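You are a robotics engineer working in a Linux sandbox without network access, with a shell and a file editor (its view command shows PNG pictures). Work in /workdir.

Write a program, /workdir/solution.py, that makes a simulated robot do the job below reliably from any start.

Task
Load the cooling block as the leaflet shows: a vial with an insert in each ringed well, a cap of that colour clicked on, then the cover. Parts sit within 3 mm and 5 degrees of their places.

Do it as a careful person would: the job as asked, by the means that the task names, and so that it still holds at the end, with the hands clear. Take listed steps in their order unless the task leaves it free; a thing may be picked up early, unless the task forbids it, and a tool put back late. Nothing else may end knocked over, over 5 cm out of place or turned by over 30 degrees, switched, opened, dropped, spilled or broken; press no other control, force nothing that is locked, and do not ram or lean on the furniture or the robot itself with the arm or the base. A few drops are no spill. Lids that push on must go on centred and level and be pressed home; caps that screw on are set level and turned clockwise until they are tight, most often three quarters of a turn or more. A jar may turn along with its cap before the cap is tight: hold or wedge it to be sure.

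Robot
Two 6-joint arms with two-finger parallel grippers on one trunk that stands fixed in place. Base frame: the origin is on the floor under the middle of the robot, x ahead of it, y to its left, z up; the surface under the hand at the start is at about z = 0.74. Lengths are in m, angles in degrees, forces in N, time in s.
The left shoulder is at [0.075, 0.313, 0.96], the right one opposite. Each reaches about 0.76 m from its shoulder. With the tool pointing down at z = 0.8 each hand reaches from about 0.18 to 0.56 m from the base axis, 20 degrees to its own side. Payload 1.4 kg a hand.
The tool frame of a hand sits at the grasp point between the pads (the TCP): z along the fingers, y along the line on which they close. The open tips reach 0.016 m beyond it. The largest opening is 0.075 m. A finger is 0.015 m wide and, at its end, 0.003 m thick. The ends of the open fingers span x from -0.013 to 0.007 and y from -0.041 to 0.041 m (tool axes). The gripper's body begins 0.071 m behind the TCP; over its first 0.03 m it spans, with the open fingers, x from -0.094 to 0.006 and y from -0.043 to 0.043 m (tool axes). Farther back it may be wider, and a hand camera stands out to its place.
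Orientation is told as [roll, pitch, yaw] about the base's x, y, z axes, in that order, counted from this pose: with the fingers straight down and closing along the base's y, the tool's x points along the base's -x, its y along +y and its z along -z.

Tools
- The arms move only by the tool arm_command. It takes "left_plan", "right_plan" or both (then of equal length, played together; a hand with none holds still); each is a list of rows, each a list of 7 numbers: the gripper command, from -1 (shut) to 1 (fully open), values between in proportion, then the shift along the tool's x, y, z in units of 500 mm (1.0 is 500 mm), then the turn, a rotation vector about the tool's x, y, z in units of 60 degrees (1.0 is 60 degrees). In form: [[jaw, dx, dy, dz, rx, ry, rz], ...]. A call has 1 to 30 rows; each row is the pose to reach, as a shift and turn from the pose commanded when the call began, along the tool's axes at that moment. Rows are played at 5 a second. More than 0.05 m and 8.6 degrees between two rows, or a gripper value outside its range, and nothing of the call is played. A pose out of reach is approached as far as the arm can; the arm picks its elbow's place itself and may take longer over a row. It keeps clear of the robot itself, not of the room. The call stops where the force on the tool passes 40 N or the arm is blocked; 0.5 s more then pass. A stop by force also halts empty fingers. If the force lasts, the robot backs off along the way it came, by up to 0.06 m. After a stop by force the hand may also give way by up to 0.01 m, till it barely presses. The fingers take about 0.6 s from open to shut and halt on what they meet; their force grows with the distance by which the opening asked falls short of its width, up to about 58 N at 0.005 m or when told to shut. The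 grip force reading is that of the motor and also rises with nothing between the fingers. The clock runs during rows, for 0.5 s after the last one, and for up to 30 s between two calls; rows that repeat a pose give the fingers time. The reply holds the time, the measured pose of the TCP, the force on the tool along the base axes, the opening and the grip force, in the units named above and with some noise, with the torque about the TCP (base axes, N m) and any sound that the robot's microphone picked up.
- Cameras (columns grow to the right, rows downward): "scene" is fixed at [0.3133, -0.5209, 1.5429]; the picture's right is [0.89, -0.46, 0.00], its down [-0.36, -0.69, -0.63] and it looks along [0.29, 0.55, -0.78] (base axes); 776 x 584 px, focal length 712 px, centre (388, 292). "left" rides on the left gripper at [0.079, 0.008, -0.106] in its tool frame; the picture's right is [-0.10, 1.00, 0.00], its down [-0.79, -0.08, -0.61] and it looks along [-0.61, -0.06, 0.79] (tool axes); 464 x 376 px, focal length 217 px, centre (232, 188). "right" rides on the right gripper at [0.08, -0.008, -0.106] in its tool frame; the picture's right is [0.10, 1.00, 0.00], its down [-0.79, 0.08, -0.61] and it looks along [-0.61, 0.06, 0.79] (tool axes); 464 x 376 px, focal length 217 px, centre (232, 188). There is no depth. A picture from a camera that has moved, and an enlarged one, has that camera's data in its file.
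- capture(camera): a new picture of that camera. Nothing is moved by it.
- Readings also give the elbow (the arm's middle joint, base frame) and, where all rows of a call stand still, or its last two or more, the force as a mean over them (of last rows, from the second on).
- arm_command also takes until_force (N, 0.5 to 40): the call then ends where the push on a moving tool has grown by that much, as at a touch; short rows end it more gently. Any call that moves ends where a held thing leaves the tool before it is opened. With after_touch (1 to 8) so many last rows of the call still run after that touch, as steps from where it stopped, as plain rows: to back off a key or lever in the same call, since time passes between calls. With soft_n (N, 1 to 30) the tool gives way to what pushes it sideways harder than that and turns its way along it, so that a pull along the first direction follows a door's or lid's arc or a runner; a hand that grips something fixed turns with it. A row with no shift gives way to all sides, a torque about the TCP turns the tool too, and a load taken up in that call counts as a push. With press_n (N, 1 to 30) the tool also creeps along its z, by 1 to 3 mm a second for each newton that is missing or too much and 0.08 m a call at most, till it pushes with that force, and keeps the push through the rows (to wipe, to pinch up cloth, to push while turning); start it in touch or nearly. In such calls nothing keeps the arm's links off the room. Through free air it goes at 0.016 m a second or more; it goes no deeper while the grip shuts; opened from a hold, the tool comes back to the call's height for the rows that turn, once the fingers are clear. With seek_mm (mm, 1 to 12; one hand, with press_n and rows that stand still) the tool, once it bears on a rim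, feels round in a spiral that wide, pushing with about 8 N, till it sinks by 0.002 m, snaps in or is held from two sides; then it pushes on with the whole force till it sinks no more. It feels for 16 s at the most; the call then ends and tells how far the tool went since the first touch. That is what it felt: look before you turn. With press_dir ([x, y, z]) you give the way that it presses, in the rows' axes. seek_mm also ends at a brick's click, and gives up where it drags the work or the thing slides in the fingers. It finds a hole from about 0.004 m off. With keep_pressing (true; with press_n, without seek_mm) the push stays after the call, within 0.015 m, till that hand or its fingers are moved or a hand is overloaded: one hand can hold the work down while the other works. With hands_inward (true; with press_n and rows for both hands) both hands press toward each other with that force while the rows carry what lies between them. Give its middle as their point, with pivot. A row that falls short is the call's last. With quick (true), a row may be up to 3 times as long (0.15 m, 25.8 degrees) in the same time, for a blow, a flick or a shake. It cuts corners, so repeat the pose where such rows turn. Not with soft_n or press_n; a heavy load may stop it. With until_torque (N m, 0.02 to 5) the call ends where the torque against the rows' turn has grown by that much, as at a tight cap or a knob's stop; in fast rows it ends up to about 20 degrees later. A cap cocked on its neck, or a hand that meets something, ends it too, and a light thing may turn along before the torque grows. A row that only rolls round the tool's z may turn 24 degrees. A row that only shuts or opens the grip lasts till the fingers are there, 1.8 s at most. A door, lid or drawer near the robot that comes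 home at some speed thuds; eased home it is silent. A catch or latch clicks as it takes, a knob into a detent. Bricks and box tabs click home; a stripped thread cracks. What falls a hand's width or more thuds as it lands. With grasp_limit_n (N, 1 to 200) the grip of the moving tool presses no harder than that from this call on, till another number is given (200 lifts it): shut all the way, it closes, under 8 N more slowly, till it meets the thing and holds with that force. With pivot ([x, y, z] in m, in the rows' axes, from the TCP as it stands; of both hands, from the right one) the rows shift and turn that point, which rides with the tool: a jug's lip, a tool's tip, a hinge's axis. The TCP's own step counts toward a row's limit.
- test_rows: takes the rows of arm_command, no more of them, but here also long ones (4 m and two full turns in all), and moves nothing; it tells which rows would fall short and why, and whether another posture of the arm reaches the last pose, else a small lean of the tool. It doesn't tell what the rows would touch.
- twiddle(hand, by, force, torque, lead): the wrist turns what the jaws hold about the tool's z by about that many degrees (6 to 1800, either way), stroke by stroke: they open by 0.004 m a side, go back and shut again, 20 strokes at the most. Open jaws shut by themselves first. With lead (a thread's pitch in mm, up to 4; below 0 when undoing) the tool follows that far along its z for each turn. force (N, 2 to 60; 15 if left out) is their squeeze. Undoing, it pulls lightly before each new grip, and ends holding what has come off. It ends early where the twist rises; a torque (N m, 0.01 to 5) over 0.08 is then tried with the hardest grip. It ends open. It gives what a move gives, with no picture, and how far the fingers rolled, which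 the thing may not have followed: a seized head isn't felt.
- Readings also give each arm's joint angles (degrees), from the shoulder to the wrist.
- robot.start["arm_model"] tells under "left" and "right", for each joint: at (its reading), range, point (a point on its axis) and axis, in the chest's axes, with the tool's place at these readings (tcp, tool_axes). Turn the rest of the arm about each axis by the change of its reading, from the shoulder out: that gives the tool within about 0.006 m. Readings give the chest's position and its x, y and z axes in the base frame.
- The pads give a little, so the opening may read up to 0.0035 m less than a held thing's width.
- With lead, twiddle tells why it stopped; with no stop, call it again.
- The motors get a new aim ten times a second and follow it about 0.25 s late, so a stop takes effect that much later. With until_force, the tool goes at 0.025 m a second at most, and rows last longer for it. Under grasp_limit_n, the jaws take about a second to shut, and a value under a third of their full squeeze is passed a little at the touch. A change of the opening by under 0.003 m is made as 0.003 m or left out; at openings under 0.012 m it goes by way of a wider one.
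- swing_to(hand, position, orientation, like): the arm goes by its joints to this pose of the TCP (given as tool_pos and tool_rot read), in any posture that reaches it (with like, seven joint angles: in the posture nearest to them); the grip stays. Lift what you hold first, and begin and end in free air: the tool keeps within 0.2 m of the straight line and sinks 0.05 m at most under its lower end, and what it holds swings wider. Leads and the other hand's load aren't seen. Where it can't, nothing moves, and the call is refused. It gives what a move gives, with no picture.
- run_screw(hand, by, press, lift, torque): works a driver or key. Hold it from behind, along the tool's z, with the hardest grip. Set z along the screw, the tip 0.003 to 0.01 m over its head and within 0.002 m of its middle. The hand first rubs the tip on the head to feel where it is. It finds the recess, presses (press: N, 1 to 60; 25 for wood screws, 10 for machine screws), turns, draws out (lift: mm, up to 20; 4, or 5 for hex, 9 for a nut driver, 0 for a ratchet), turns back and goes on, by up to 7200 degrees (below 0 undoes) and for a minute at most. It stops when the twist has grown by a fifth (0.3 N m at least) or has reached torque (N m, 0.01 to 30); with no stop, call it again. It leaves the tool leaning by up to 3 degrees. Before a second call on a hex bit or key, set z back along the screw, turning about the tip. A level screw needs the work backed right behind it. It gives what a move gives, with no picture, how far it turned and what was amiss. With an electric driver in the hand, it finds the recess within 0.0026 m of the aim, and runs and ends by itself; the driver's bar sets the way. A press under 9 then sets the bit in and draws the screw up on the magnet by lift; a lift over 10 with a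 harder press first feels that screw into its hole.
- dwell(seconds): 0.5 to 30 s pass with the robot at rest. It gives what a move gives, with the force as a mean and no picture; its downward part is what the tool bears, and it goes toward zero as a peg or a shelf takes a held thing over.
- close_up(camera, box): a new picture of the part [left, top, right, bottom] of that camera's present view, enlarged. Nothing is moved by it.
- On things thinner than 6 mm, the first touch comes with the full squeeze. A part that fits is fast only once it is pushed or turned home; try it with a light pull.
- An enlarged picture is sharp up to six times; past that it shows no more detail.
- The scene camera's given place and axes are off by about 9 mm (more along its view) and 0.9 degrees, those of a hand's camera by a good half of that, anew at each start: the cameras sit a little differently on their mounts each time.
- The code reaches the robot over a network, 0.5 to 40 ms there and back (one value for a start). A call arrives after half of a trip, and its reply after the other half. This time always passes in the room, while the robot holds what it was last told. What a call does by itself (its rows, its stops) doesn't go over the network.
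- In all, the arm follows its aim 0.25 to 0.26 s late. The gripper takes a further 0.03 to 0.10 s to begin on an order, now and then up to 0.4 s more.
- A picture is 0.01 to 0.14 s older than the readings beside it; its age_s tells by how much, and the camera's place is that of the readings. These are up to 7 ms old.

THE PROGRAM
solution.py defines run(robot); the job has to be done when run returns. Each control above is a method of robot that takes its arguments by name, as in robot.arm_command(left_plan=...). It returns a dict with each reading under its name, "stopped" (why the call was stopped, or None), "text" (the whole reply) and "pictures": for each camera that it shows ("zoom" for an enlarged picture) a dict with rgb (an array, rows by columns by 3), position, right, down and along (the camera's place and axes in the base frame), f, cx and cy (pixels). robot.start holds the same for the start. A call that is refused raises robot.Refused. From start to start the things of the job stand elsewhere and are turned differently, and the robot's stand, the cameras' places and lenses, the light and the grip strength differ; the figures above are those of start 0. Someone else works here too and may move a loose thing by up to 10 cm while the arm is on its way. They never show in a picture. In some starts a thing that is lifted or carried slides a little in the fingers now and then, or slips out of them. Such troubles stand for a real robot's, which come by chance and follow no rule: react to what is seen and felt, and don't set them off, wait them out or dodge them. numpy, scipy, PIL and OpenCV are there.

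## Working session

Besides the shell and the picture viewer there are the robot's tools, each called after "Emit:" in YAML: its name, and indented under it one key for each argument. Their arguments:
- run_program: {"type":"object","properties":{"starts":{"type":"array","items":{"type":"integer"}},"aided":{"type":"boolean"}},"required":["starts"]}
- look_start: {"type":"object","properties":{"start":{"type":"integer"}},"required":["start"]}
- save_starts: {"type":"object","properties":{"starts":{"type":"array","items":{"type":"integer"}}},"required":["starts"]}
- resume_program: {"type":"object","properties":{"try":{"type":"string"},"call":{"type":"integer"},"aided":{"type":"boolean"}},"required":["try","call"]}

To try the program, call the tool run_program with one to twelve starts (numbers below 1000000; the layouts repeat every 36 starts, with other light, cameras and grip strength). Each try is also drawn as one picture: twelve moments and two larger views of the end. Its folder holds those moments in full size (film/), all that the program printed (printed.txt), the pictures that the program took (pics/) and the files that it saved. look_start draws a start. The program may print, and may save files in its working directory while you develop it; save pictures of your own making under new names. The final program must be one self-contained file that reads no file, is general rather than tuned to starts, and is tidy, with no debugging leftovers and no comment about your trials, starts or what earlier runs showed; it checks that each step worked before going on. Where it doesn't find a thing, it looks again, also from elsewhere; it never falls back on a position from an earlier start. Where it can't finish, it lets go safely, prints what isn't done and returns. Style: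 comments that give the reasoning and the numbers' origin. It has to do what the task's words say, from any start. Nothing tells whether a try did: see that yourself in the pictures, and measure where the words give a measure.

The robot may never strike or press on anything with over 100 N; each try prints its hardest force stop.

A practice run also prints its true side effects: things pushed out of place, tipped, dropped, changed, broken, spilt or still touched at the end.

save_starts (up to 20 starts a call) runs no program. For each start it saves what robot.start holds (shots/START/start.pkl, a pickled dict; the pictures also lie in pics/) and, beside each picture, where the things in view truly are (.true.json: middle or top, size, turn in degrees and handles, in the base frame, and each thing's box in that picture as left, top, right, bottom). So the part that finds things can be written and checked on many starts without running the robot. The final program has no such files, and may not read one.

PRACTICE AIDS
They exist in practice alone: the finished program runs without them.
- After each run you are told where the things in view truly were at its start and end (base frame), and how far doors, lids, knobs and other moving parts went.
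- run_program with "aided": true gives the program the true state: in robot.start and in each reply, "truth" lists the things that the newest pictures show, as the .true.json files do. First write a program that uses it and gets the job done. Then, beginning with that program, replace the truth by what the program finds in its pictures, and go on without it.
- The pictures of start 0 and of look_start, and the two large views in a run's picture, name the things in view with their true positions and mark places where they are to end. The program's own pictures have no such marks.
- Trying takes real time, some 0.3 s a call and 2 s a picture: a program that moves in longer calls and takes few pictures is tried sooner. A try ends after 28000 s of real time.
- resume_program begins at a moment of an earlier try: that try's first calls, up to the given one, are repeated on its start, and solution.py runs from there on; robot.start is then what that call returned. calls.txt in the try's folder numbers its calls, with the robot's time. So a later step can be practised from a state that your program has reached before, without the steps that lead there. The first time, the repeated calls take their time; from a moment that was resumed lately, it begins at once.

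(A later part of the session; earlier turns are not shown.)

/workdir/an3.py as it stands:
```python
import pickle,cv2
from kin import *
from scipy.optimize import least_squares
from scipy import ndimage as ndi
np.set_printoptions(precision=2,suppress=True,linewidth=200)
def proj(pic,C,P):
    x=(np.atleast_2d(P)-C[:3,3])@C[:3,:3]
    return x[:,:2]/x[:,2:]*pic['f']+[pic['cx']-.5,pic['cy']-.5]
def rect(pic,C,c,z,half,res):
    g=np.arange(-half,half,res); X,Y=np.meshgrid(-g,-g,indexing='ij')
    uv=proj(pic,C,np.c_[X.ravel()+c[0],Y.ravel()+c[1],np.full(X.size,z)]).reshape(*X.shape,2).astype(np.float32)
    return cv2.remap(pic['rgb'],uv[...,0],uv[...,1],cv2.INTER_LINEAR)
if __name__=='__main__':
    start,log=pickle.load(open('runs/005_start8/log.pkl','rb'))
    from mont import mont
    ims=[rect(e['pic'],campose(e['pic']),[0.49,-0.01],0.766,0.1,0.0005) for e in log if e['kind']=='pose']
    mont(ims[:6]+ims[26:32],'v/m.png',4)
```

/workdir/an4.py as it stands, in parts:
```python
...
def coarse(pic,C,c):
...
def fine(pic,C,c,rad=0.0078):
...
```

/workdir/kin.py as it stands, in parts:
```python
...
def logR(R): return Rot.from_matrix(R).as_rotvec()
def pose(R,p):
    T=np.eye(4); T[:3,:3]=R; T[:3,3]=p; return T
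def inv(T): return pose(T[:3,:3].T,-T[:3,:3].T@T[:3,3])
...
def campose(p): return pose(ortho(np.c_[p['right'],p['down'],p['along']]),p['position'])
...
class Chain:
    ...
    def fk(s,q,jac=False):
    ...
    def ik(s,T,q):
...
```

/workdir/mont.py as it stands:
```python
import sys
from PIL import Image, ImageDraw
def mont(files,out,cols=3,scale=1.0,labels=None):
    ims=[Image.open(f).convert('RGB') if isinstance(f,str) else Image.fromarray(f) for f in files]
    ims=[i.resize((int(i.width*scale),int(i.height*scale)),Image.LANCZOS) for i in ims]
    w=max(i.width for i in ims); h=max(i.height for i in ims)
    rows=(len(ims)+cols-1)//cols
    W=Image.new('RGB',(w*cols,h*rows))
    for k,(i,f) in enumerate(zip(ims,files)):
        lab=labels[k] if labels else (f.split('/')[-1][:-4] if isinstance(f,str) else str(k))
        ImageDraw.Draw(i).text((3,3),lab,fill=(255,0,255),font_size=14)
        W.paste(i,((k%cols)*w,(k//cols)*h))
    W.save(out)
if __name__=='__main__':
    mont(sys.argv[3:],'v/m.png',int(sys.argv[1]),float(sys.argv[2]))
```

Emit:
run_program:
  starts: [31]
  aided: true

```text
start 31: the program ran to its end; ended at 30 s after 58 calls; force stops 0; side effects: none; picture: runs/009_start31/film.png
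truly, at the start (base frame, m): amber vial middle [0.534, 0.24, 0.77], turned -93.0 degrees; vial insert middle [0.49, 0.243, 0.768], turned -93.0 degrees; amber vial middle [0.531, 0.196, 0.77], turned -93.0 degrees; vial insert middle [0.487, 0.198, 0.768], turned -93.0 degrees; amber vial middle [0.529, 0.151, 0.77], turned -93.0 degrees; vial insert middle [0.485, 0.153, 0.768], turned -93.0 degrees; clear block cover middle [0.472, -0.271, 0.782], turned 5.0 degrees; red snap cap middle [0.445, 0.156, 0.752], turned -93.0 degrees; yellow snap cap middle [0.45, 0.245, 0.752], turned -93.0 degrees; green snap cap middle [0.447, 0.2, 0.752], turned -93.0 degrees; vial board middle [0.495, 0.198, 0.752], turned -93.0 degrees; vial cooling block middle [0.49, -0.01, 0.753], turned -90.0 degrees; cover board middle [0.497, -0.204, 0.744], turned -97.0 degrees; yellow duster middle [0.608, 0.396, 0.757], its own corners [[0.501, 0.466, 0.741], [0.505, 0.363, 0.741], [0.697, 0.387, 0.741], [0.648, 0.505, 0.741]], 33% lying open
truly, at the end (base frame, m): amber vial middle [0.534, 0.24, 0.77], turned -93.0 degrees; vial insert middle [0.49, 0.243, 0.768], turned -93.0 degrees; amber vial middle [0.531, 0.196, 0.77], turned -93.0 degrees; vial insert middle [0.487, 0.198, 0.768], turned -93.0 degrees; amber vial middle [0.529, 0.151, 0.77], turned -93.0 degrees; vial insert middle [0.485, 0.153, 0.768], turned -93.0 degrees; clear block cover middle [0.472, -0.271, 0.782], turned 5.0 degrees; red snap cap middle [0.445, 0.156, 0.752], turned -93.0 degrees; yellow snap cap middle [0.45, 0.245, 0.752], turned -93.0 degrees; green snap cap middle [0.447, 0.2, 0.752], turned -93.0 degrees; vial cooling block middle [0.49, -0.01, 0.753], turned -90.0 degrees; cover board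 middle [0.497, -0.204, 0.744], turned -97.0 degrees; vial board middle [0.495, 0.198, 0.752], turned -93.0 degrees; vial set leaflet middle [0.759, -0.062, 0.873], turned -77.0 degrees; yellow duster middle [0.608, 0.396, 0.757], its own corners [[0.501, 0.466, 0.741], [0.505, 0.363, 0.741], [0.697, 0.387, 0.741], [0.648, 0.505, 0.741]], 33% lying open
```

```bash
cd /workdir; python3 - <<'E'
import pickle,glob
from mont import mont
d=sorted(glob.glob('runs/*start31'))[-1]
s,log=pickle.load(open(d+'/log.pkl','rb'))
print([e['name'] for e in log])
L=log[4:10]+log[-5:-2]
mont([e['pic']['rgb'][::-1,::-1] for e in L],'v/m.png',3,1.2,[e['name'] for e in L])
E
```

```text
['block', 'block', 'block', 'block', 'blockR', 'fing', 'fingwide', 'blockR', 'fing', 'fingwide', 'blockR', 'fing', 'fingwide', 'blockR', 'fing', 'fingwide', 'blockR', 'fing', 'fingwide', 'blockR', 'fing', 'fingwide', 'blockR', 'fing', 'fingwide', 'blockR', 'fing', 'fingwide', 'block', 'fing']
```

View /workdir/v/m.png

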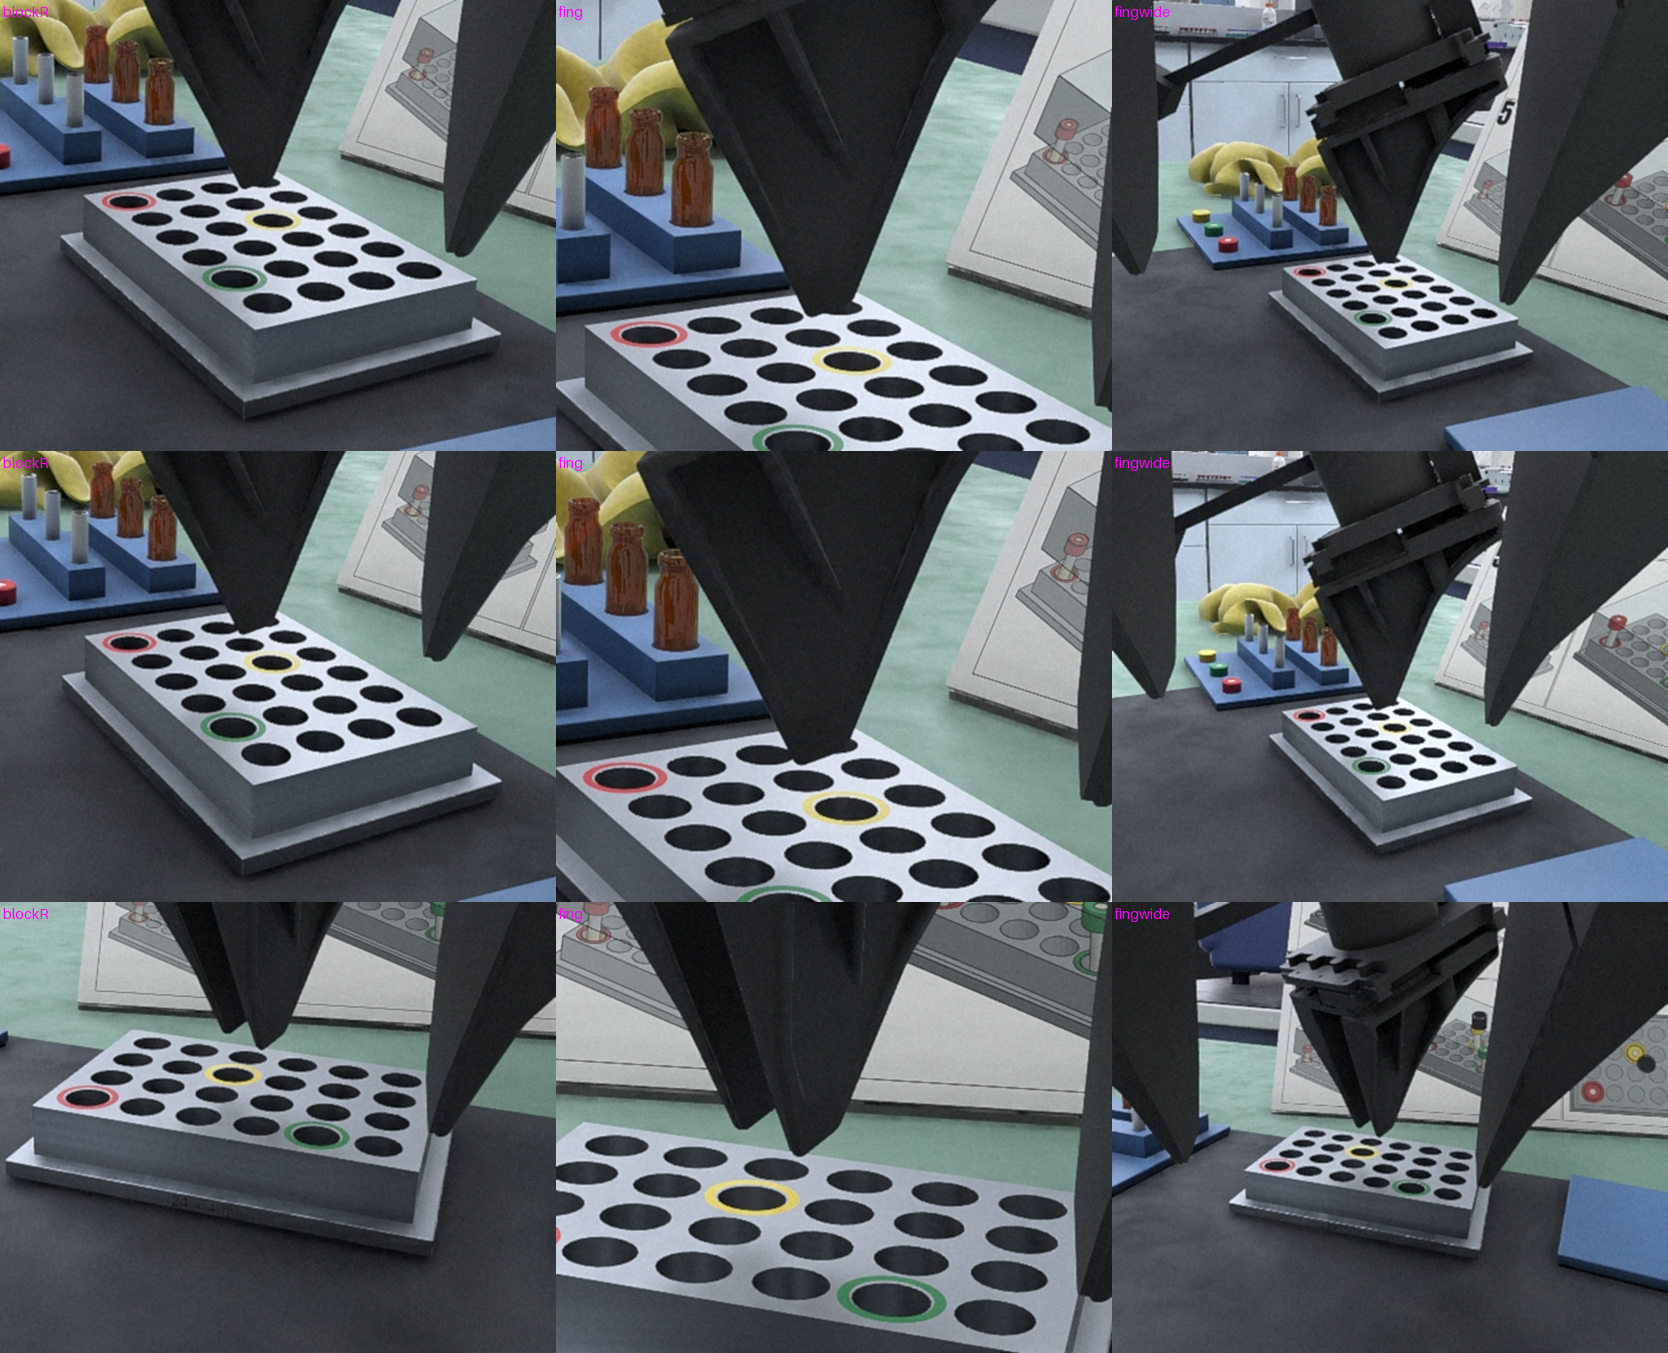

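```bash
cd /workdir; cat > an6.py <<'E'
from an4 import *
import glob
from mont import mont
def calib(start,log,side,c):
    ch=Chain(start,side); M=inv(ch.T0)@campose(start['pictures'][side]); L=[]
    for e in log:
        if e['side']!=side: continue
        e['q']=ch.ik(campose(e['pic'])@inv(M),np.radians(np.array(e['r'][side+'_joint angles'])[J]))
        if e['name'].startswith('block'):
            C=coarse(e['pic'],campose(e['pic']),c)
            if C is None: continue
            C,rad,b,n,rms=fine(e['pic'],C,c)
            if rms<.25 and n>300: e['C']=C; L.append(e)
    def cam(x,q): return ch.fk(q+x[:6]+x[12:18]*ch.fk(q,True)[1][2]*0)@M@pose(rv(x[6:9]),x[9:12])
    sig=np.r_[[.03]*6,[.01]*3,[.005]*3,[.05]*6]
    def f(x): return np.concatenate([np.r_[(cam(x,e['q'])-e['C'])[:3,3]/.0006,logR(cam(x,e['q'])[:3,:3]@e['C'][:3,:3].T)/.002] for e in L]+[x/sig])
    x=least_squares(f,np.zeros(18),x_scale=sig).x
    for e in log:
        if e['side']==side: e['Ck']=cam(x,e['q'])
    return M
def grid_view(pic,C,O,ex,ey,hx,hy,res,step=0.002):
    gx=np.arange(-hx,hx,res); gy=np.arange(hy,-hy,-res); X,Y=np.meshgrid(gx,gy)
    uv=proj(pic,C,O+X.ravel()[:,None]*ex+Y.ravel()[:,None]*ey).reshape(*X.shape,2).astype(np.float32)
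    im=cv2.remap(pic['rgb'],uv[...,0],uv[...,1],cv2.INTER_CUBIC); im=(255*(im/255)**.7).astype(np.uint8)
    for a in np.arange(-round(hx/step),round(hx/step)+1):
        for b in np.arange(-round(hy/step),round(hy/step)+1):
            cv2.circle(im,(int(round((a*step+hx)/res)),int(round((hy-b*step)/res))),2 if a%5==0 and b%5==0 else 1,(255,255,0) if a==0 or b==0 else (0,255,255),-1)
    return im
if __name__=='__main__':
    c=[0.49,-0.01]
    s,log=pickle.load(open('runs/009_start31/log.pkl','rb')); M=calib(s,log,'left',c); calib(s,log,'right',c)
    Tl=log[-2]['C']@inv(M); print(M.round(4)); ims=[]
    for k in (4,13,25):
        e=log[k+1]; 
        ims.append(grid_view(e['pic'],log[k]['C'],Tl[:3,3]-0.0075*Tl[:3,1],-Tl[:3,0],-Tl[:3,2],0.03,0.03,0.0001))
    e=log[-1]; ims.append(grid_view(e['pic'],log[-2]['C'],Tl[:3,3]+0.0*Tl[:3,0],-Tl[:3,1],-Tl[:3,2],0.03,0.03,0.0001))
    s,log=pickle.load(open('runs/008_start31/log.pkl','rb')); M=calib(s,log,'left',c)
    for nm,P in [('vial',[0.531,0.196,0.778]),('insert',[0.487,0.198,0.778]),('cap',[0.447,0.2,0.758])]:
        e=[e for e in log if e['name']==nm][0]; d=np.array(P)-e['Ck'][:3,3]; ex=np.cross(d,[0,0,1]); ex/=np.linalg.norm(ex)
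        ims.append(grid_view(e['pic'],e['Ck'],np.array(P),ex,np.array([0,0,1]),0.03,0.03,0.0001))
    e=[e for e in log if e['name']=='insertwide'][0]; a=np.radians(-93); ex=np.array([np.cos(a),np.sin(a),0])
    ims.append(grid_view(e['pic'],e['Ck'],np.array([0.495,0.198,0.764]),ex,np.cross([0,0,1],ex),0.075,0.075,0.00025,0.005))
    mont(ims,'v/m.png',4,.8)
E
python3 an6.py
```

```text
[[-0.1  -0.79 -0.61  0.08]
 [ 1.   -0.08 -0.06  0.01]
 [ 0.   -0.61  0.79 -0.11]
 [ 0.    0.    0.    1.  ]]Traceback (most recent call last):
  File "/workdir/an6.py", line 35, in <module>
    ims.append(grid_view(e['pic'],log[k]['C'],Tl[:3,3]-0.0075*Tl[:3,1],-Tl[:3,0],-Tl[:3,2],0.03,0.03,0.0001))
                                  ~~~~~~^^^^^
KeyError: 'C'
```

View /workdir/v/m.png

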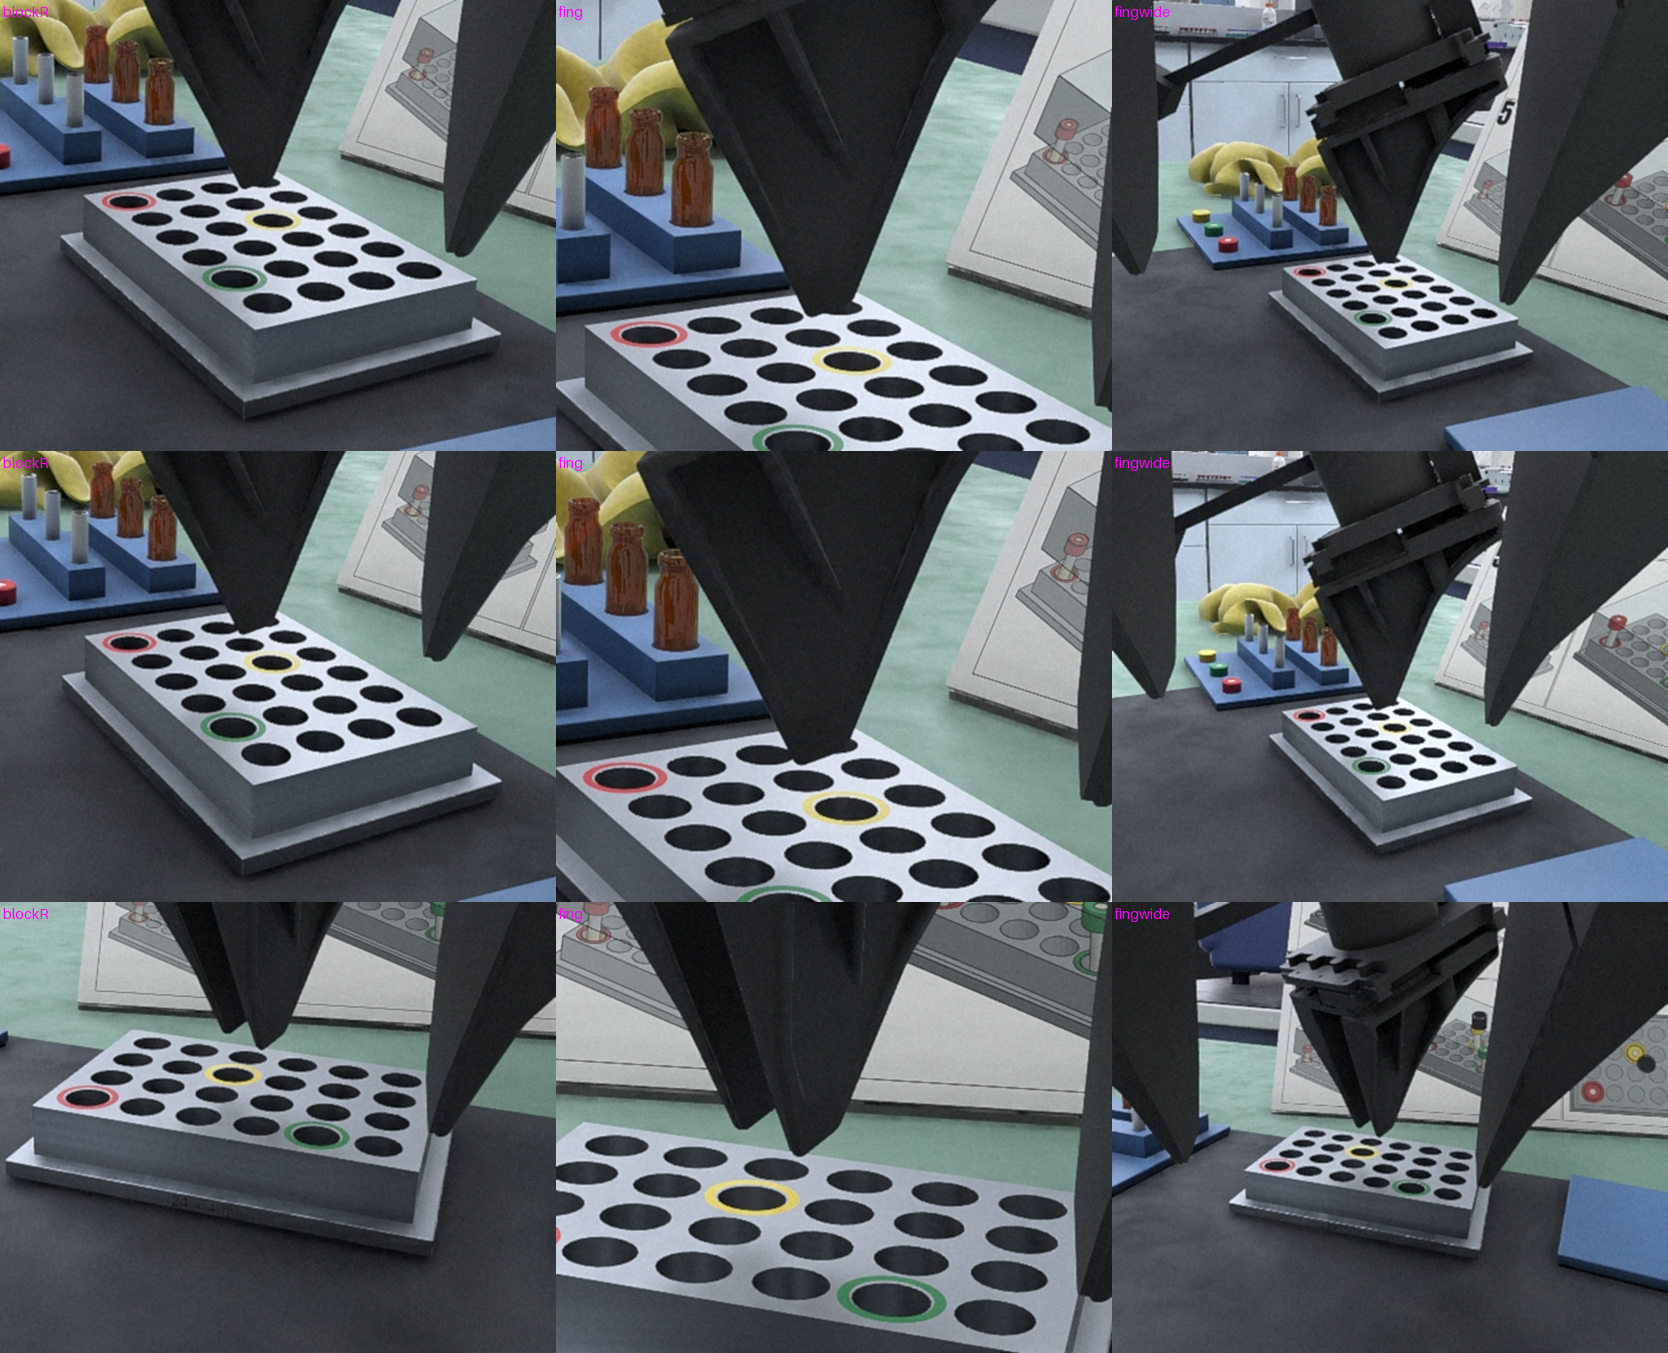

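```bash
mkdir -p /workdir/src; cd /workdir; cat > src/a_geometry.py <<'E'
import cv2
import numpy as np
from scipy import ndimage
from scipy.spatial.transform import Rotation

MM = 0.001
DEG = np.pi / 180
UP = np.array([0.0, 0.0, 1.0])


class Trouble(Exception):
    """A step did not work; the text says which."""


# ---------------------------------------------------------------- geometry

def unit(v):
    return v / np.linalg.norm(v, axis=-1, keepdims=True)


def norm(v):
    return float(np.linalg.norm(v))


def turn(rotvec):
    return cv2.Rodrigues(np.asarray(rotvec, float))[0]


def rotvec(R):
    return Rotation.from_matrix(R).as_rotvec()


def pose(R, p):
    T = np.eye(4)
    T[:3, :3], T[:3, 3] = R, p
    return T


def inverse(T):
    return pose(T[:3, :3].T, -T[:3, :3].T @ T[:3, 3])


def apply(T, points):
    return points @ T[:3, :3].T + T[:3, 3]


def shifted(T, shift):
    return pose(T[:3, :3], T[:3, 3] + shift)


def nudged(T, x, about=None):
    """T shifted by x[:3] and turned by x[3:6] about a point, all in base axes."""
    about = T[:3, 3] if about is None else about
    R = turn(x[3:6])
    return pose(R @ T[:3, :3], about + R @ (T[:3, 3] - about) + x[:3])


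def difference(A, B):
    """The shift and turn that take pose B to pose A."""
    return np.r_[A[:3, 3] - B[:3, 3], rotvec(A[:3, :3] @ B[:3, :3].T)]


def turn_between(a, b):
    """The shortest turn that takes the direction a to b, as a rotation vector."""
    axis = np.cross(a, b)
    return axis / max(norm(axis), 1e-12) * np.arctan2(norm(axis), a @ b)


def heading(angle):
    return np.array([np.cos(angle), np.sin(angle), 0.0])


def bearing(v):
    return float(np.arctan2(v[1], v[0]))


def wrap(angle, period=2 * np.pi):
    return (angle + period / 2) % period - period / 2


def flat(v):
    return v * np.array([1.0, 1.0, 0.0])


def nearest_rotation(M):
    u, _, v = np.linalg.svd(M)
    return u @ v


FINGERS_DOWN = np.diag([-1.0, 1.0, -1.0])


def leaning(azimuth, lean):
    """Tool axes with the jaws closing level and the fingers leaning out towards azimuth."""
    return turn(UP * azimuth) @ turn([0.0, -lean, 0.0]) @ FINGERS_DOWN


def robust_fit(residuals, x, sigma, scale, centre=0.0, rounds=5):
    """Gauss-Newton with a Cauchy loss, and a prior of width sigma round centre."""
    x, sigma = np.array(x, float), np.asarray(sigma, float)
    for _ in range(rounds):
        r = residuals(x)
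        J = np.stack([(residuals(x + 1e-4 * s * e) - r) / 1e-4
                      for s, e in zip(sigma, np.eye(len(x)))], axis=1)
        w = 1 / (scale ** 2 + r ** 2)
        step = np.linalg.solve((J.T * w) @ J + np.eye(len(x)), -(J.T * w) @ r - (x - centre) / sigma)
        x += step * sigma
        if np.abs(J @ step).max(initial=0) < 0.02 * np.min(scale):
            break
    return x

E
cat > src/b_view.py <<'E'

# ---------------------------------------------------------------- pictures

# Lens blur mixes light, not display values: edges lie true only after the gamma is undone.
LINEAR = ((np.arange(256) / 255) ** 2.2).astype(np.float32)


def camera_pose(picture):
    axes = np.c_[picture["right"], picture["down"], picture["along"]]
    return pose(nearest_rotation(axes), picture["position"])


def sample(image, uv):
    """The image at these pixel places (any shape); zero outside it."""
    at = uv.reshape(len(uv), -1, 2).astype(np.float32)
    values = cv2.remap(image, at, None, cv2.INTER_LINEAR)
    return values.reshape(uv.shape[:-1] + image.shape[2:])


class View:
    """A picture with the best known pose of its camera."""

    def __init__(self, picture, camera):
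        self.rgb = np.ascontiguousarray(picture["rgb"], dtype=np.uint8)
        self.light = cv2.GaussianBlur(LINEAR[self.rgb], (0, 0), 0.7)
        self.f = picture["f"]
        self.centre = np.array([picture["cx"], picture["cy"]]) - 0.5
        self.size = np.array(self.rgb.shape[1::-1])
        self.camera = camera
        self.hidden = np.zeros(self.rgb.shape[:2], np.uint8)

    @property
    def eye(self):
        return self.camera[:3, 3]

    def project(self, points, camera=None):
        camera = self.camera if camera is None else camera
        p = (points - camera[:3, 3]) @ camera[:3, :3]
        return p[..., :2] / np.maximum(p[..., 2:], 1e-3) * self.f + self.centre

    def rays(self, uv):
        xy = (uv - self.centre) / self.f
        return unit(np.concatenate([xy, np.ones(xy.shape[:-1] + (1,))], -1)) @ self.camera[:3, :3].T

    def at_height(self, uv, z):
        rays = self.rays(uv)
        return self.eye + rays * (z - self.eye[2]) / np.minimum(rays[..., 2:], -1e-3)

    def pixels_per_metre(self, point):
        return self.f / max((point - self.eye) @ self.camera[:3, 2], 0.02)

    def shows(self, uv, margin=1):
        inside = ((uv > margin) & (uv < self.size - 1 - margin)).all(-1)
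        at = np.clip(np.round(uv), 0, self.size - 1).astype(int)
        return inside & (self.hidden[at[..., 1], at[..., 0]] == 0)

    def hide(self, points, margin=0.0):
        """Marks what a convex body, given by its corners, covers in this picture."""
        ahead = points[(points - self.eye) @ self.camera[:3, 2] > 0.01]
        if len(ahead) > 2:
            hull = cv2.convexHull(np.clip(self.project(ahead), -5000, 5000).astype(np.int32))
            cv2.fillConvexPoly(self.hidden, hull, 1)
            width = round(2 * margin * self.pixels_per_metre(ahead.mean(0)))
            cv2.polylines(self.hidden, [hull], True, 1, max(width, 1))

    def from_above(self, middle, half, step):
        """The picture redrawn on the level plane through middle, and each new pixel's place."""
        g = np.arange(-half, half, step)
        places = middle + np.stack(np.meshgrid(g, g, [0.0]), -1)[:, :, 0]
        return sample(self.rgb, self.project(places)), places

    def normals(self, points, tangents, outward):
        """Pixel places of points on an outline, and the outline's outward normals there."""
        uv = self.project(points)
        along = unit(self.project(points + 1e-4 * tangents) - uv + 1e-12)
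        normals = along[:, ::-1] * [1, -1]
        side = ((self.project(points + 1e-4 * outward) - uv) * normals).sum(1, keepdims=True)
        return uv, np.where(side < 0, -normals, normals)

    def slopes(self, uv, normals, reach, sigma=1.0):
        """Colour, and its change per pixel, along each normal in half-pixel steps."""
        steps = np.arange(-np.ceil(reach) - 3, np.ceil(reach) + 3.1, 0.5)
        lines = uv[:, None] + steps[:, None] * normals[:, None]
        beside = (normals[:, ::-1] * [1.2, -1.2])[:, None]
        colour = sum(sample(self.light, lines + k * beside) for k in (-1, 0, 1)) / 3
        slope = 2 * ndimage.gaussian_filter1d(colour, 2 * sigma, axis=1, order=1)
        seen = ndimage.minimum_filter1d(self.shows(lines), 9, axis=1)
        return steps, colour, slope * seen[..., None]


def best_peak(steps, strength, weight):
    """Place, index and height of the best local peak in each row of strength."""
    left, middle, right = strength[:, :-2], strength[:, 1:-1], strength[:, 2:]
    peaks = (middle >= left) & (middle > right) & (left != 0) & (right != 0)
    score = np.where(peaks, middle, 0) * weight[..., 1:-1]
    rows, k = np.arange(len(strength)), score.argmax(1)
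    a, b, c = left[rows, k], middle[rows, k], right[rows, k]
    fine = 0.25 * (a - c) / np.minimum(a - 2 * b + c, -1e-9)
    return steps[k + 1] + np.clip(fine, -0.5, 0.5), k + 1, score[rows, k]


# Hue ranges in degrees, wide enough for a colour cast; the table's green is paler than a cap's.
HUES = {"red": (338, 372), "amber": (8, 34), "yellow": (38, 66), "green": (105, 170), "blue": (196, 232)}
CAP_COLOURS = ("red", "yellow", "green")


def coloured(rgb, name, saturation=0.4):
    hsv = cv2.cvtColor(rgb.reshape(1, -1, 3).astype(np.float32), cv2.COLOR_RGB2HSV)[0]
    low, high = HUES[name]
    hit = ((hsv[:, 0] - low) % 360 <= high - low) & (hsv[:, 1] > saturation) & (hsv[:, 2] > 22)
    return hit.reshape(rgb.shape[:-1])


def circle(count):
    a = np.arange(count) * 2 * np.pi / count
    return np.c_[np.cos(a), np.sin(a), np.zeros(count)]

E
cat > src/c_block.py <<'E'

# ---------------------------------------------------------------- the cooling block

# Sizes as measured on the parts. The block's frame has its origin in the middle of the
# top face and x along the rows of six wells.
TABLE_Z = 0.740
BLOCK_TOP_Z = TABLE_Z + 26 * MM
WELL_PITCH, WELL_RADIUS, RING_RADIUS = 20 * MM, 7.7 * MM, 9.3 * MM
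WELLS = np.array([[i - 2.5, j - 1.5, 0.0] for j in range(4) for i in range(6)]) * WELL_PITCH


def well_spots(view, middle, half):
    """Places on the block's top plane of round dark spots as large as a well."""
    step = 0.7 * MM
    image, places = view.from_above(middle, half, step)
    grey = cv2.GaussianBlur(image.max(2), (0, 0), 1)
    around = cv2.morphologyEx(grey, cv2.MORPH_CLOSE, np.ones((29, 29), np.uint8))
    dark = ((grey < 0.75 * around) & (around > 70)).astype(np.uint8)
    spots = []
    for contour in cv2.findContours(dark, cv2.RETR_LIST, cv2.CHAIN_APPROX_NONE)[0]:
        area = cv2.contourArea(contour)
        if 0.45 < area * step ** 2 / (np.pi * WELL_RADIUS ** 2) < 1.6:
            (u, v), (a, b), _ = cv2.fitEllipse(contour)
            if abs(area / (np.pi * a * b / 4) - 1) < 0.05 and min(a, b) > 0.6 * max(a, b):
                spots.append(places[0, 0] + np.array([u, v, 0]) * step)
    return np.array(spots).reshape(-1, 3)


def lattice(spots):
    """The largest set of spots that lies on a square grid, and their whole-number places."""
    best = np.zeros((0, 3)), np.zeros((0, 2))
    for seed in spots if len(spots) > 3 else []:
        offsets = (spots - seed)[:, :2]
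        near = offsets[np.abs(np.linalg.norm(offsets, axis=1) / WELL_PITCH - 1) < 0.25]
        pairs = [(a, b) for a in near for b in near if a[0] * b[1] - a[1] * b[0] > 0.9 * norm(a) * norm(b)]
        if not pairs:
            continue
        rows = np.c_[offsets, np.ones(len(spots))]
        grid = offsets @ np.linalg.inv(np.array(pairs[0]))
        for span in (1.5, 2.5, 5.5, 5.5):
            cells = np.round(grid)
            good = (np.abs(grid - cells).max(1) < 0.22) & (np.abs(cells).max(1) < span)
            grid = rows @ np.linalg.lstsq(rows[good], cells[good], rcond=None)[0]
        if good.sum() > len(best[0]):
            best = spots[good], cells[good]
    return best


def camera_from_spots(view, spots, wells, block):
    """The camera's pose that puts these wells where the spots are seen."""
    uv, points = view.project(spots), apply(block, wells)
    x = robust_fit(lambda x: (view.project(points, nudged(view.camera, x, block[:3, 3])) - uv).ravel(),
                   np.zeros(6), [0.2, 0.2, 0.03, 0.1, 0.1, 0.5], 1.0, rounds=20)
    return nudged(view.camera, x, block[:3, 3])


def find_block(view, middle, half):
    """A first guess at the block's pose from a view that shows nearly all its wells."""
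    spots, cells = lattice(well_spots(view, middle, half))
    if len(spots) < 14 or sorted(np.ptp(cells, axis=0)) != [3, 5]:
        return None
    if np.ptp(cells[:, 0]) == 3:
        cells = cells[:, ::-1] * [1, -1]
    cells = cells - (cells.max(0) + cells.min(0)) / 2
    fit = np.linalg.lstsq(np.c_[cells, np.ones(len(cells))], spots, rcond=None)[0]
    return pose(turn(UP * bearing(fit[0])), fit[2]), spots, np.c_[cells * WELL_PITCH, np.zeros(len(cells))]


def ring_colours(view, block):
    """For each colour, the well that it rings."""
    rings = apply(block, WELLS[:, None] + RING_RADIUS * circle(24))
    rgb = sample(view.rgb, view.project(rings))
    shares = {name: coloured(rgb, name, 0.22).mean(1) for name in CAP_COLOURS}
    return {name: int(share.argmax()) for name, share in shares.items() if share.max() > 0.45}


def register(view, block, skip=(), slack=4 * MM):
    """The camera's true pose, fitted to the rims of the plain wells; None if they aren't there."""
    spokes = circle(24) @ block[:3, :3].T
    centres = apply(block, np.delete(WELLS, list(skip), axis=0))
    outward = np.tile(spokes, (len(centres), 1))
    points = np.repeat(centres, len(spokes), axis=0) + WELL_RADIUS * outward
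    tangents = np.cross(UP, outward)
    first, about = view.camera, block[:3, 3]
    x = np.zeros(7)
    try:
        for reach in (max(slack * view.pixels_per_metre(about), 3), 5, 2.5, 2):
            uv, normals = view.normals(points, tangents, outward)
            steps, colour, slope = view.slopes(uv, normals, reach)
            bright = colour.mean(2)
            offset, k, height = best_peak(steps, slope.mean(2), np.exp(-0.5 * (steps / reach) ** 2))
            rows = np.arange(len(k))
            outside, inside = (bright[rows, np.clip(k + d, 0, len(steps) - 1)] for d in (5, -5))
            good = (height > 0.008) & (outside > 1.5 * inside)
            if good.sum() < 60:
                return None
            edges, across, seen = (uv + offset[:, None] * normals)[good], normals[good], points[good]

            def residuals(x):  # the last unknown is the glare that seems to narrow all wells alike
                return ((view.project(seen, nudged(first, x, about)) - edges) * across).sum(1) - x[6]

            x = robust_fit(residuals, x, [0.005] * 3 + [0.01] * 3 + [0.2], max(reach / 6, 0.35), rounds=8)
            view.camera = nudged(first, x, about)
        agree = np.abs(residuals(x)) < 0.7
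        if agree.sum() < 70 or agree.sum() < 0.5 * view.shows(uv, 4).sum():
            return None
        return view.camera
    finally:
        view.camera = first

E
cat > build.sh <<'E'
#!/bin/bash
cd /workdir; cat src/*.py > core.py
E
chmod +x build.sh; ./build.sh
cat > an6.py <<'E'
import pickle,time
from core import *
from kin import Chain,J
from mont import mont
np.set_printoptions(precision=2,suppress=True,linewidth=200)
def solve(pic,c):
    v=View(pic,camera_pose(pic)); r=find_block(v,np.array([*c,.766]),0.13)
    if r is None: return None
    B=pose(turn(UP*np.round(bearing(r[0][:3,0])/np.pi*2)*np.pi/2),[*c,.766])
    v.camera=camera_from_spots(v,r[1],r[2],B); rings=ring_colours(v,B)
    t=time.time(); C=register(v,B,rings.values()); print(rings,len(r[1]),None if C is None else difference(C,v.camera)*1000,time.time()-t)
    return C
def calib(start,log,side,c):
    ch=Chain(start,side); M=inverse(ch.T0)@camera_pose(start['pictures'][side]); L=[]
    for e in log:
        if e['side']!=side: continue
        e['q']=ch.ik(camera_pose(e['pic'])@inverse(M),np.radians(np.array(e['r'][side+'_joint angles'])[J]))
        if e['name'].startswith('block'):
            C=solve(e['pic'],c)
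            if C is not None: e['C']=C; L.append(e)
    def cam(x,q): return ch.fk(q+x[:6])@M@pose(turn(x[6:9]),x[9:12])
    sig=np.r_[[.03]*6,[.01]*3,[.005]*3]
    x=robust_fit(lambda x:np.concatenate([difference(cam(x,e['q']),e['C'])/([.0006]*3+[.002]*3) for e in L]),np.zeros(12),sig,1.5,rounds=40)
    for e in log:
        if e['side']==side: e['Ck']=cam(x,e['q'])
    return M
def grid_view(pic,C,O,ex,ey,hx,hy,res,step=0.002):
    gx=np.arange(-hx,hx,res); gy=np.arange(hy,-hy,-res); X,Y=np.meshgrid(gx,gy); v=View(pic,C)
    uv=v.project(O+X[...,None]*ex+Y[...,None]*ey).astype(np.float32)
    im=cv2.remap(pic['rgb'],uv[...,0],uv[...,1],cv2.INTER_CUBIC); im=(255*(im/255)**.7).astype(np.uint8)
    for a in np.arange(-round(hx/step),round(hx/step)+1):
        for b in np.arange(-round(hy/step),round(hy/step)+1):
            cv2.circle(im,(int(round((a*step+hx)/res)),int(round((hy-b*step)/res))),3 if a%5==0 and b%5==0 else 1,(255,255,0) if a==0 or b==0 else (0,255,255),-1)
    return im
if __name__=='__main__':
    c=[0.49,-0.01]
    s,log=pickle.load(open('runs/009_start31/log.pkl','rb')); M=calib(s,log,'left',c); calib(s,log,'right',c)
    Tl=log[-2]['C']@inverse(M); ims=[]
    for k in (7,13,25):
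        e=log[k+1]; 
        ims.append(grid_view(e['pic'],log[k].get('C',log[k]['Ck']),Tl[:3,3]-0.0075*Tl[:3,1],-Tl[:3,0],-Tl[:3,2],0.03,0.03,0.0001))
    e=log[-1]; ims.append(grid_view(e['pic'],log[-2]['C'],Tl[:3,3]+0.0*Tl[:3,0],-Tl[:3,1],-Tl[:3,2],0.03,0.03,0.0001))
    s,log=pickle.load(open('runs/008_start31/log.pkl','rb')); M=calib(s,log,'left',c)
    for nm,P in [('vial',[0.531,0.196,0.778]),('insert',[0.487,0.198,0.778]),('cap',[0.447,0.2,0.758])]:
        e=[e for e in log if e['name']==nm][0]; d=np.array(P)-e['Ck'][:3,3]; ex=np.cross(d,[0,0,1]); ex/=np.linalg.norm(ex)
        ims.append(grid_view(e['pic'],e['Ck'],np.array(P),ex,np.array([0,0,1]),0.03,0.03,0.0001))
    e=[e for e in log if e['name']=='insertwide'][0]; a=np.radians(-93); ex=np.array([np.cos(a),np.sin(a),0])
    ims.append(grid_view(e['pic'],e['Ck'],np.array([0.495,0.198,0.764]),ex,np.cross([0,0,1],ex),0.075,0.075,0.00025,0.005))
    mont(ims,'v/m.png',4,.8)
E
python3 an6.py
```

```text
{'red': 0, 'yellow': 14, 'green': 4} 21 [-0.18  0.15 -0.01 -0.4  -0.64 -0.64] 0.017567873001098633
{'red': 0, 'yellow': 14, 'green': 4} 24 [-0.14 -0.09 -0.33 -0.15 -1.71  0.21] 0.016955137252807617
{'red': 0, 'yellow': 14, 'green': 4} 24 [-0.18 -0.13 -0.05  0.63 -1.08  0.79] 0.016223430633544922
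{'red': 0, 'yellow': 14, 'green': 4} 24 [-0.11 -0.09 -0.3   0.03 -1.52  0.31] 0.016322612762451172
{'red': 0, 'yellow': 14, 'green': 4} 20 [-0.19 -0.09 -0.07  0.79 -1.22  0.3 ] 0.016762495040893555
{'red': 0, 'green': 4} 22 [-0.69 -0.08  0.2  -0.51 -0.62 -1.1 ] 0.016272544860839844
{'red': 0, 'yellow': 14, 'green': 4} 22 [-0.56 -0.14  0.13 -0.31 -0.68 -0.82] 0.01598215103149414
{'red': 0, 'yellow': 14, 'green': 4} 22 [-0.4  -0.28  0.04  0.   -0.65 -0.32] 0.015944957733154297
{'red': 0, 'yellow': 14, 'green': 4} 22 [-0.37 -0.21  0.13 -0.25 -0.44 -0.42] 0.015790224075317383
{'red': 0, 'yellow': 14, 'green': 4} 22 [-0.2  -0.17 -0.2   0.16 -0.79  0.32] 0.016167640686035156
{'red': 0, 'yellow': 14, 'green': 4} 21 [-0.51  0.25 -0.27 -0.27 -1.4  -1.15] 0.01570415496826172
{'red': 0, 'yellow': 14, 'green': 4} 23 [-0.32 -0.08 -0.15 -0.05 -1.04 -0.09] 0.01564931869506836
{'red': 0, 'yellow': 14, 'green': 4} 24 [-0.07  0.04 -0.3   0.25 -0.84 -0.2 ] 0.015226602554321289
{'red': 0, 'yellow': 14, 'green': 4} 21 [ 0.04  0.2   0.16 -0.51  0.85 -0.86] 0.01614832878112793
{'red': 0, 'yellow': 14, 'green': 4} 24 [-0.03  0.06 -0.4  -0.9  -1.48 -0.48] 0.01617717742919922
{'red': 0, 'yellow': 14, 'green': 4} 24 [-0.06 -0.09 -0.19 -0.13 -0.89  0.33] 0.016094446182250977
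{'red': 0, 'yellow': 14, 'green': 4} 24 [-0.06 -0.07 -0.21  0.11 -0.99  0.11] 0.016045093536376953
{'red': 0, 'yellow': 14, 'green': 4} 21 [-0.13 -0.05 -0.07  0.67 -1.    0.1 ] 0.016448497772216797
```

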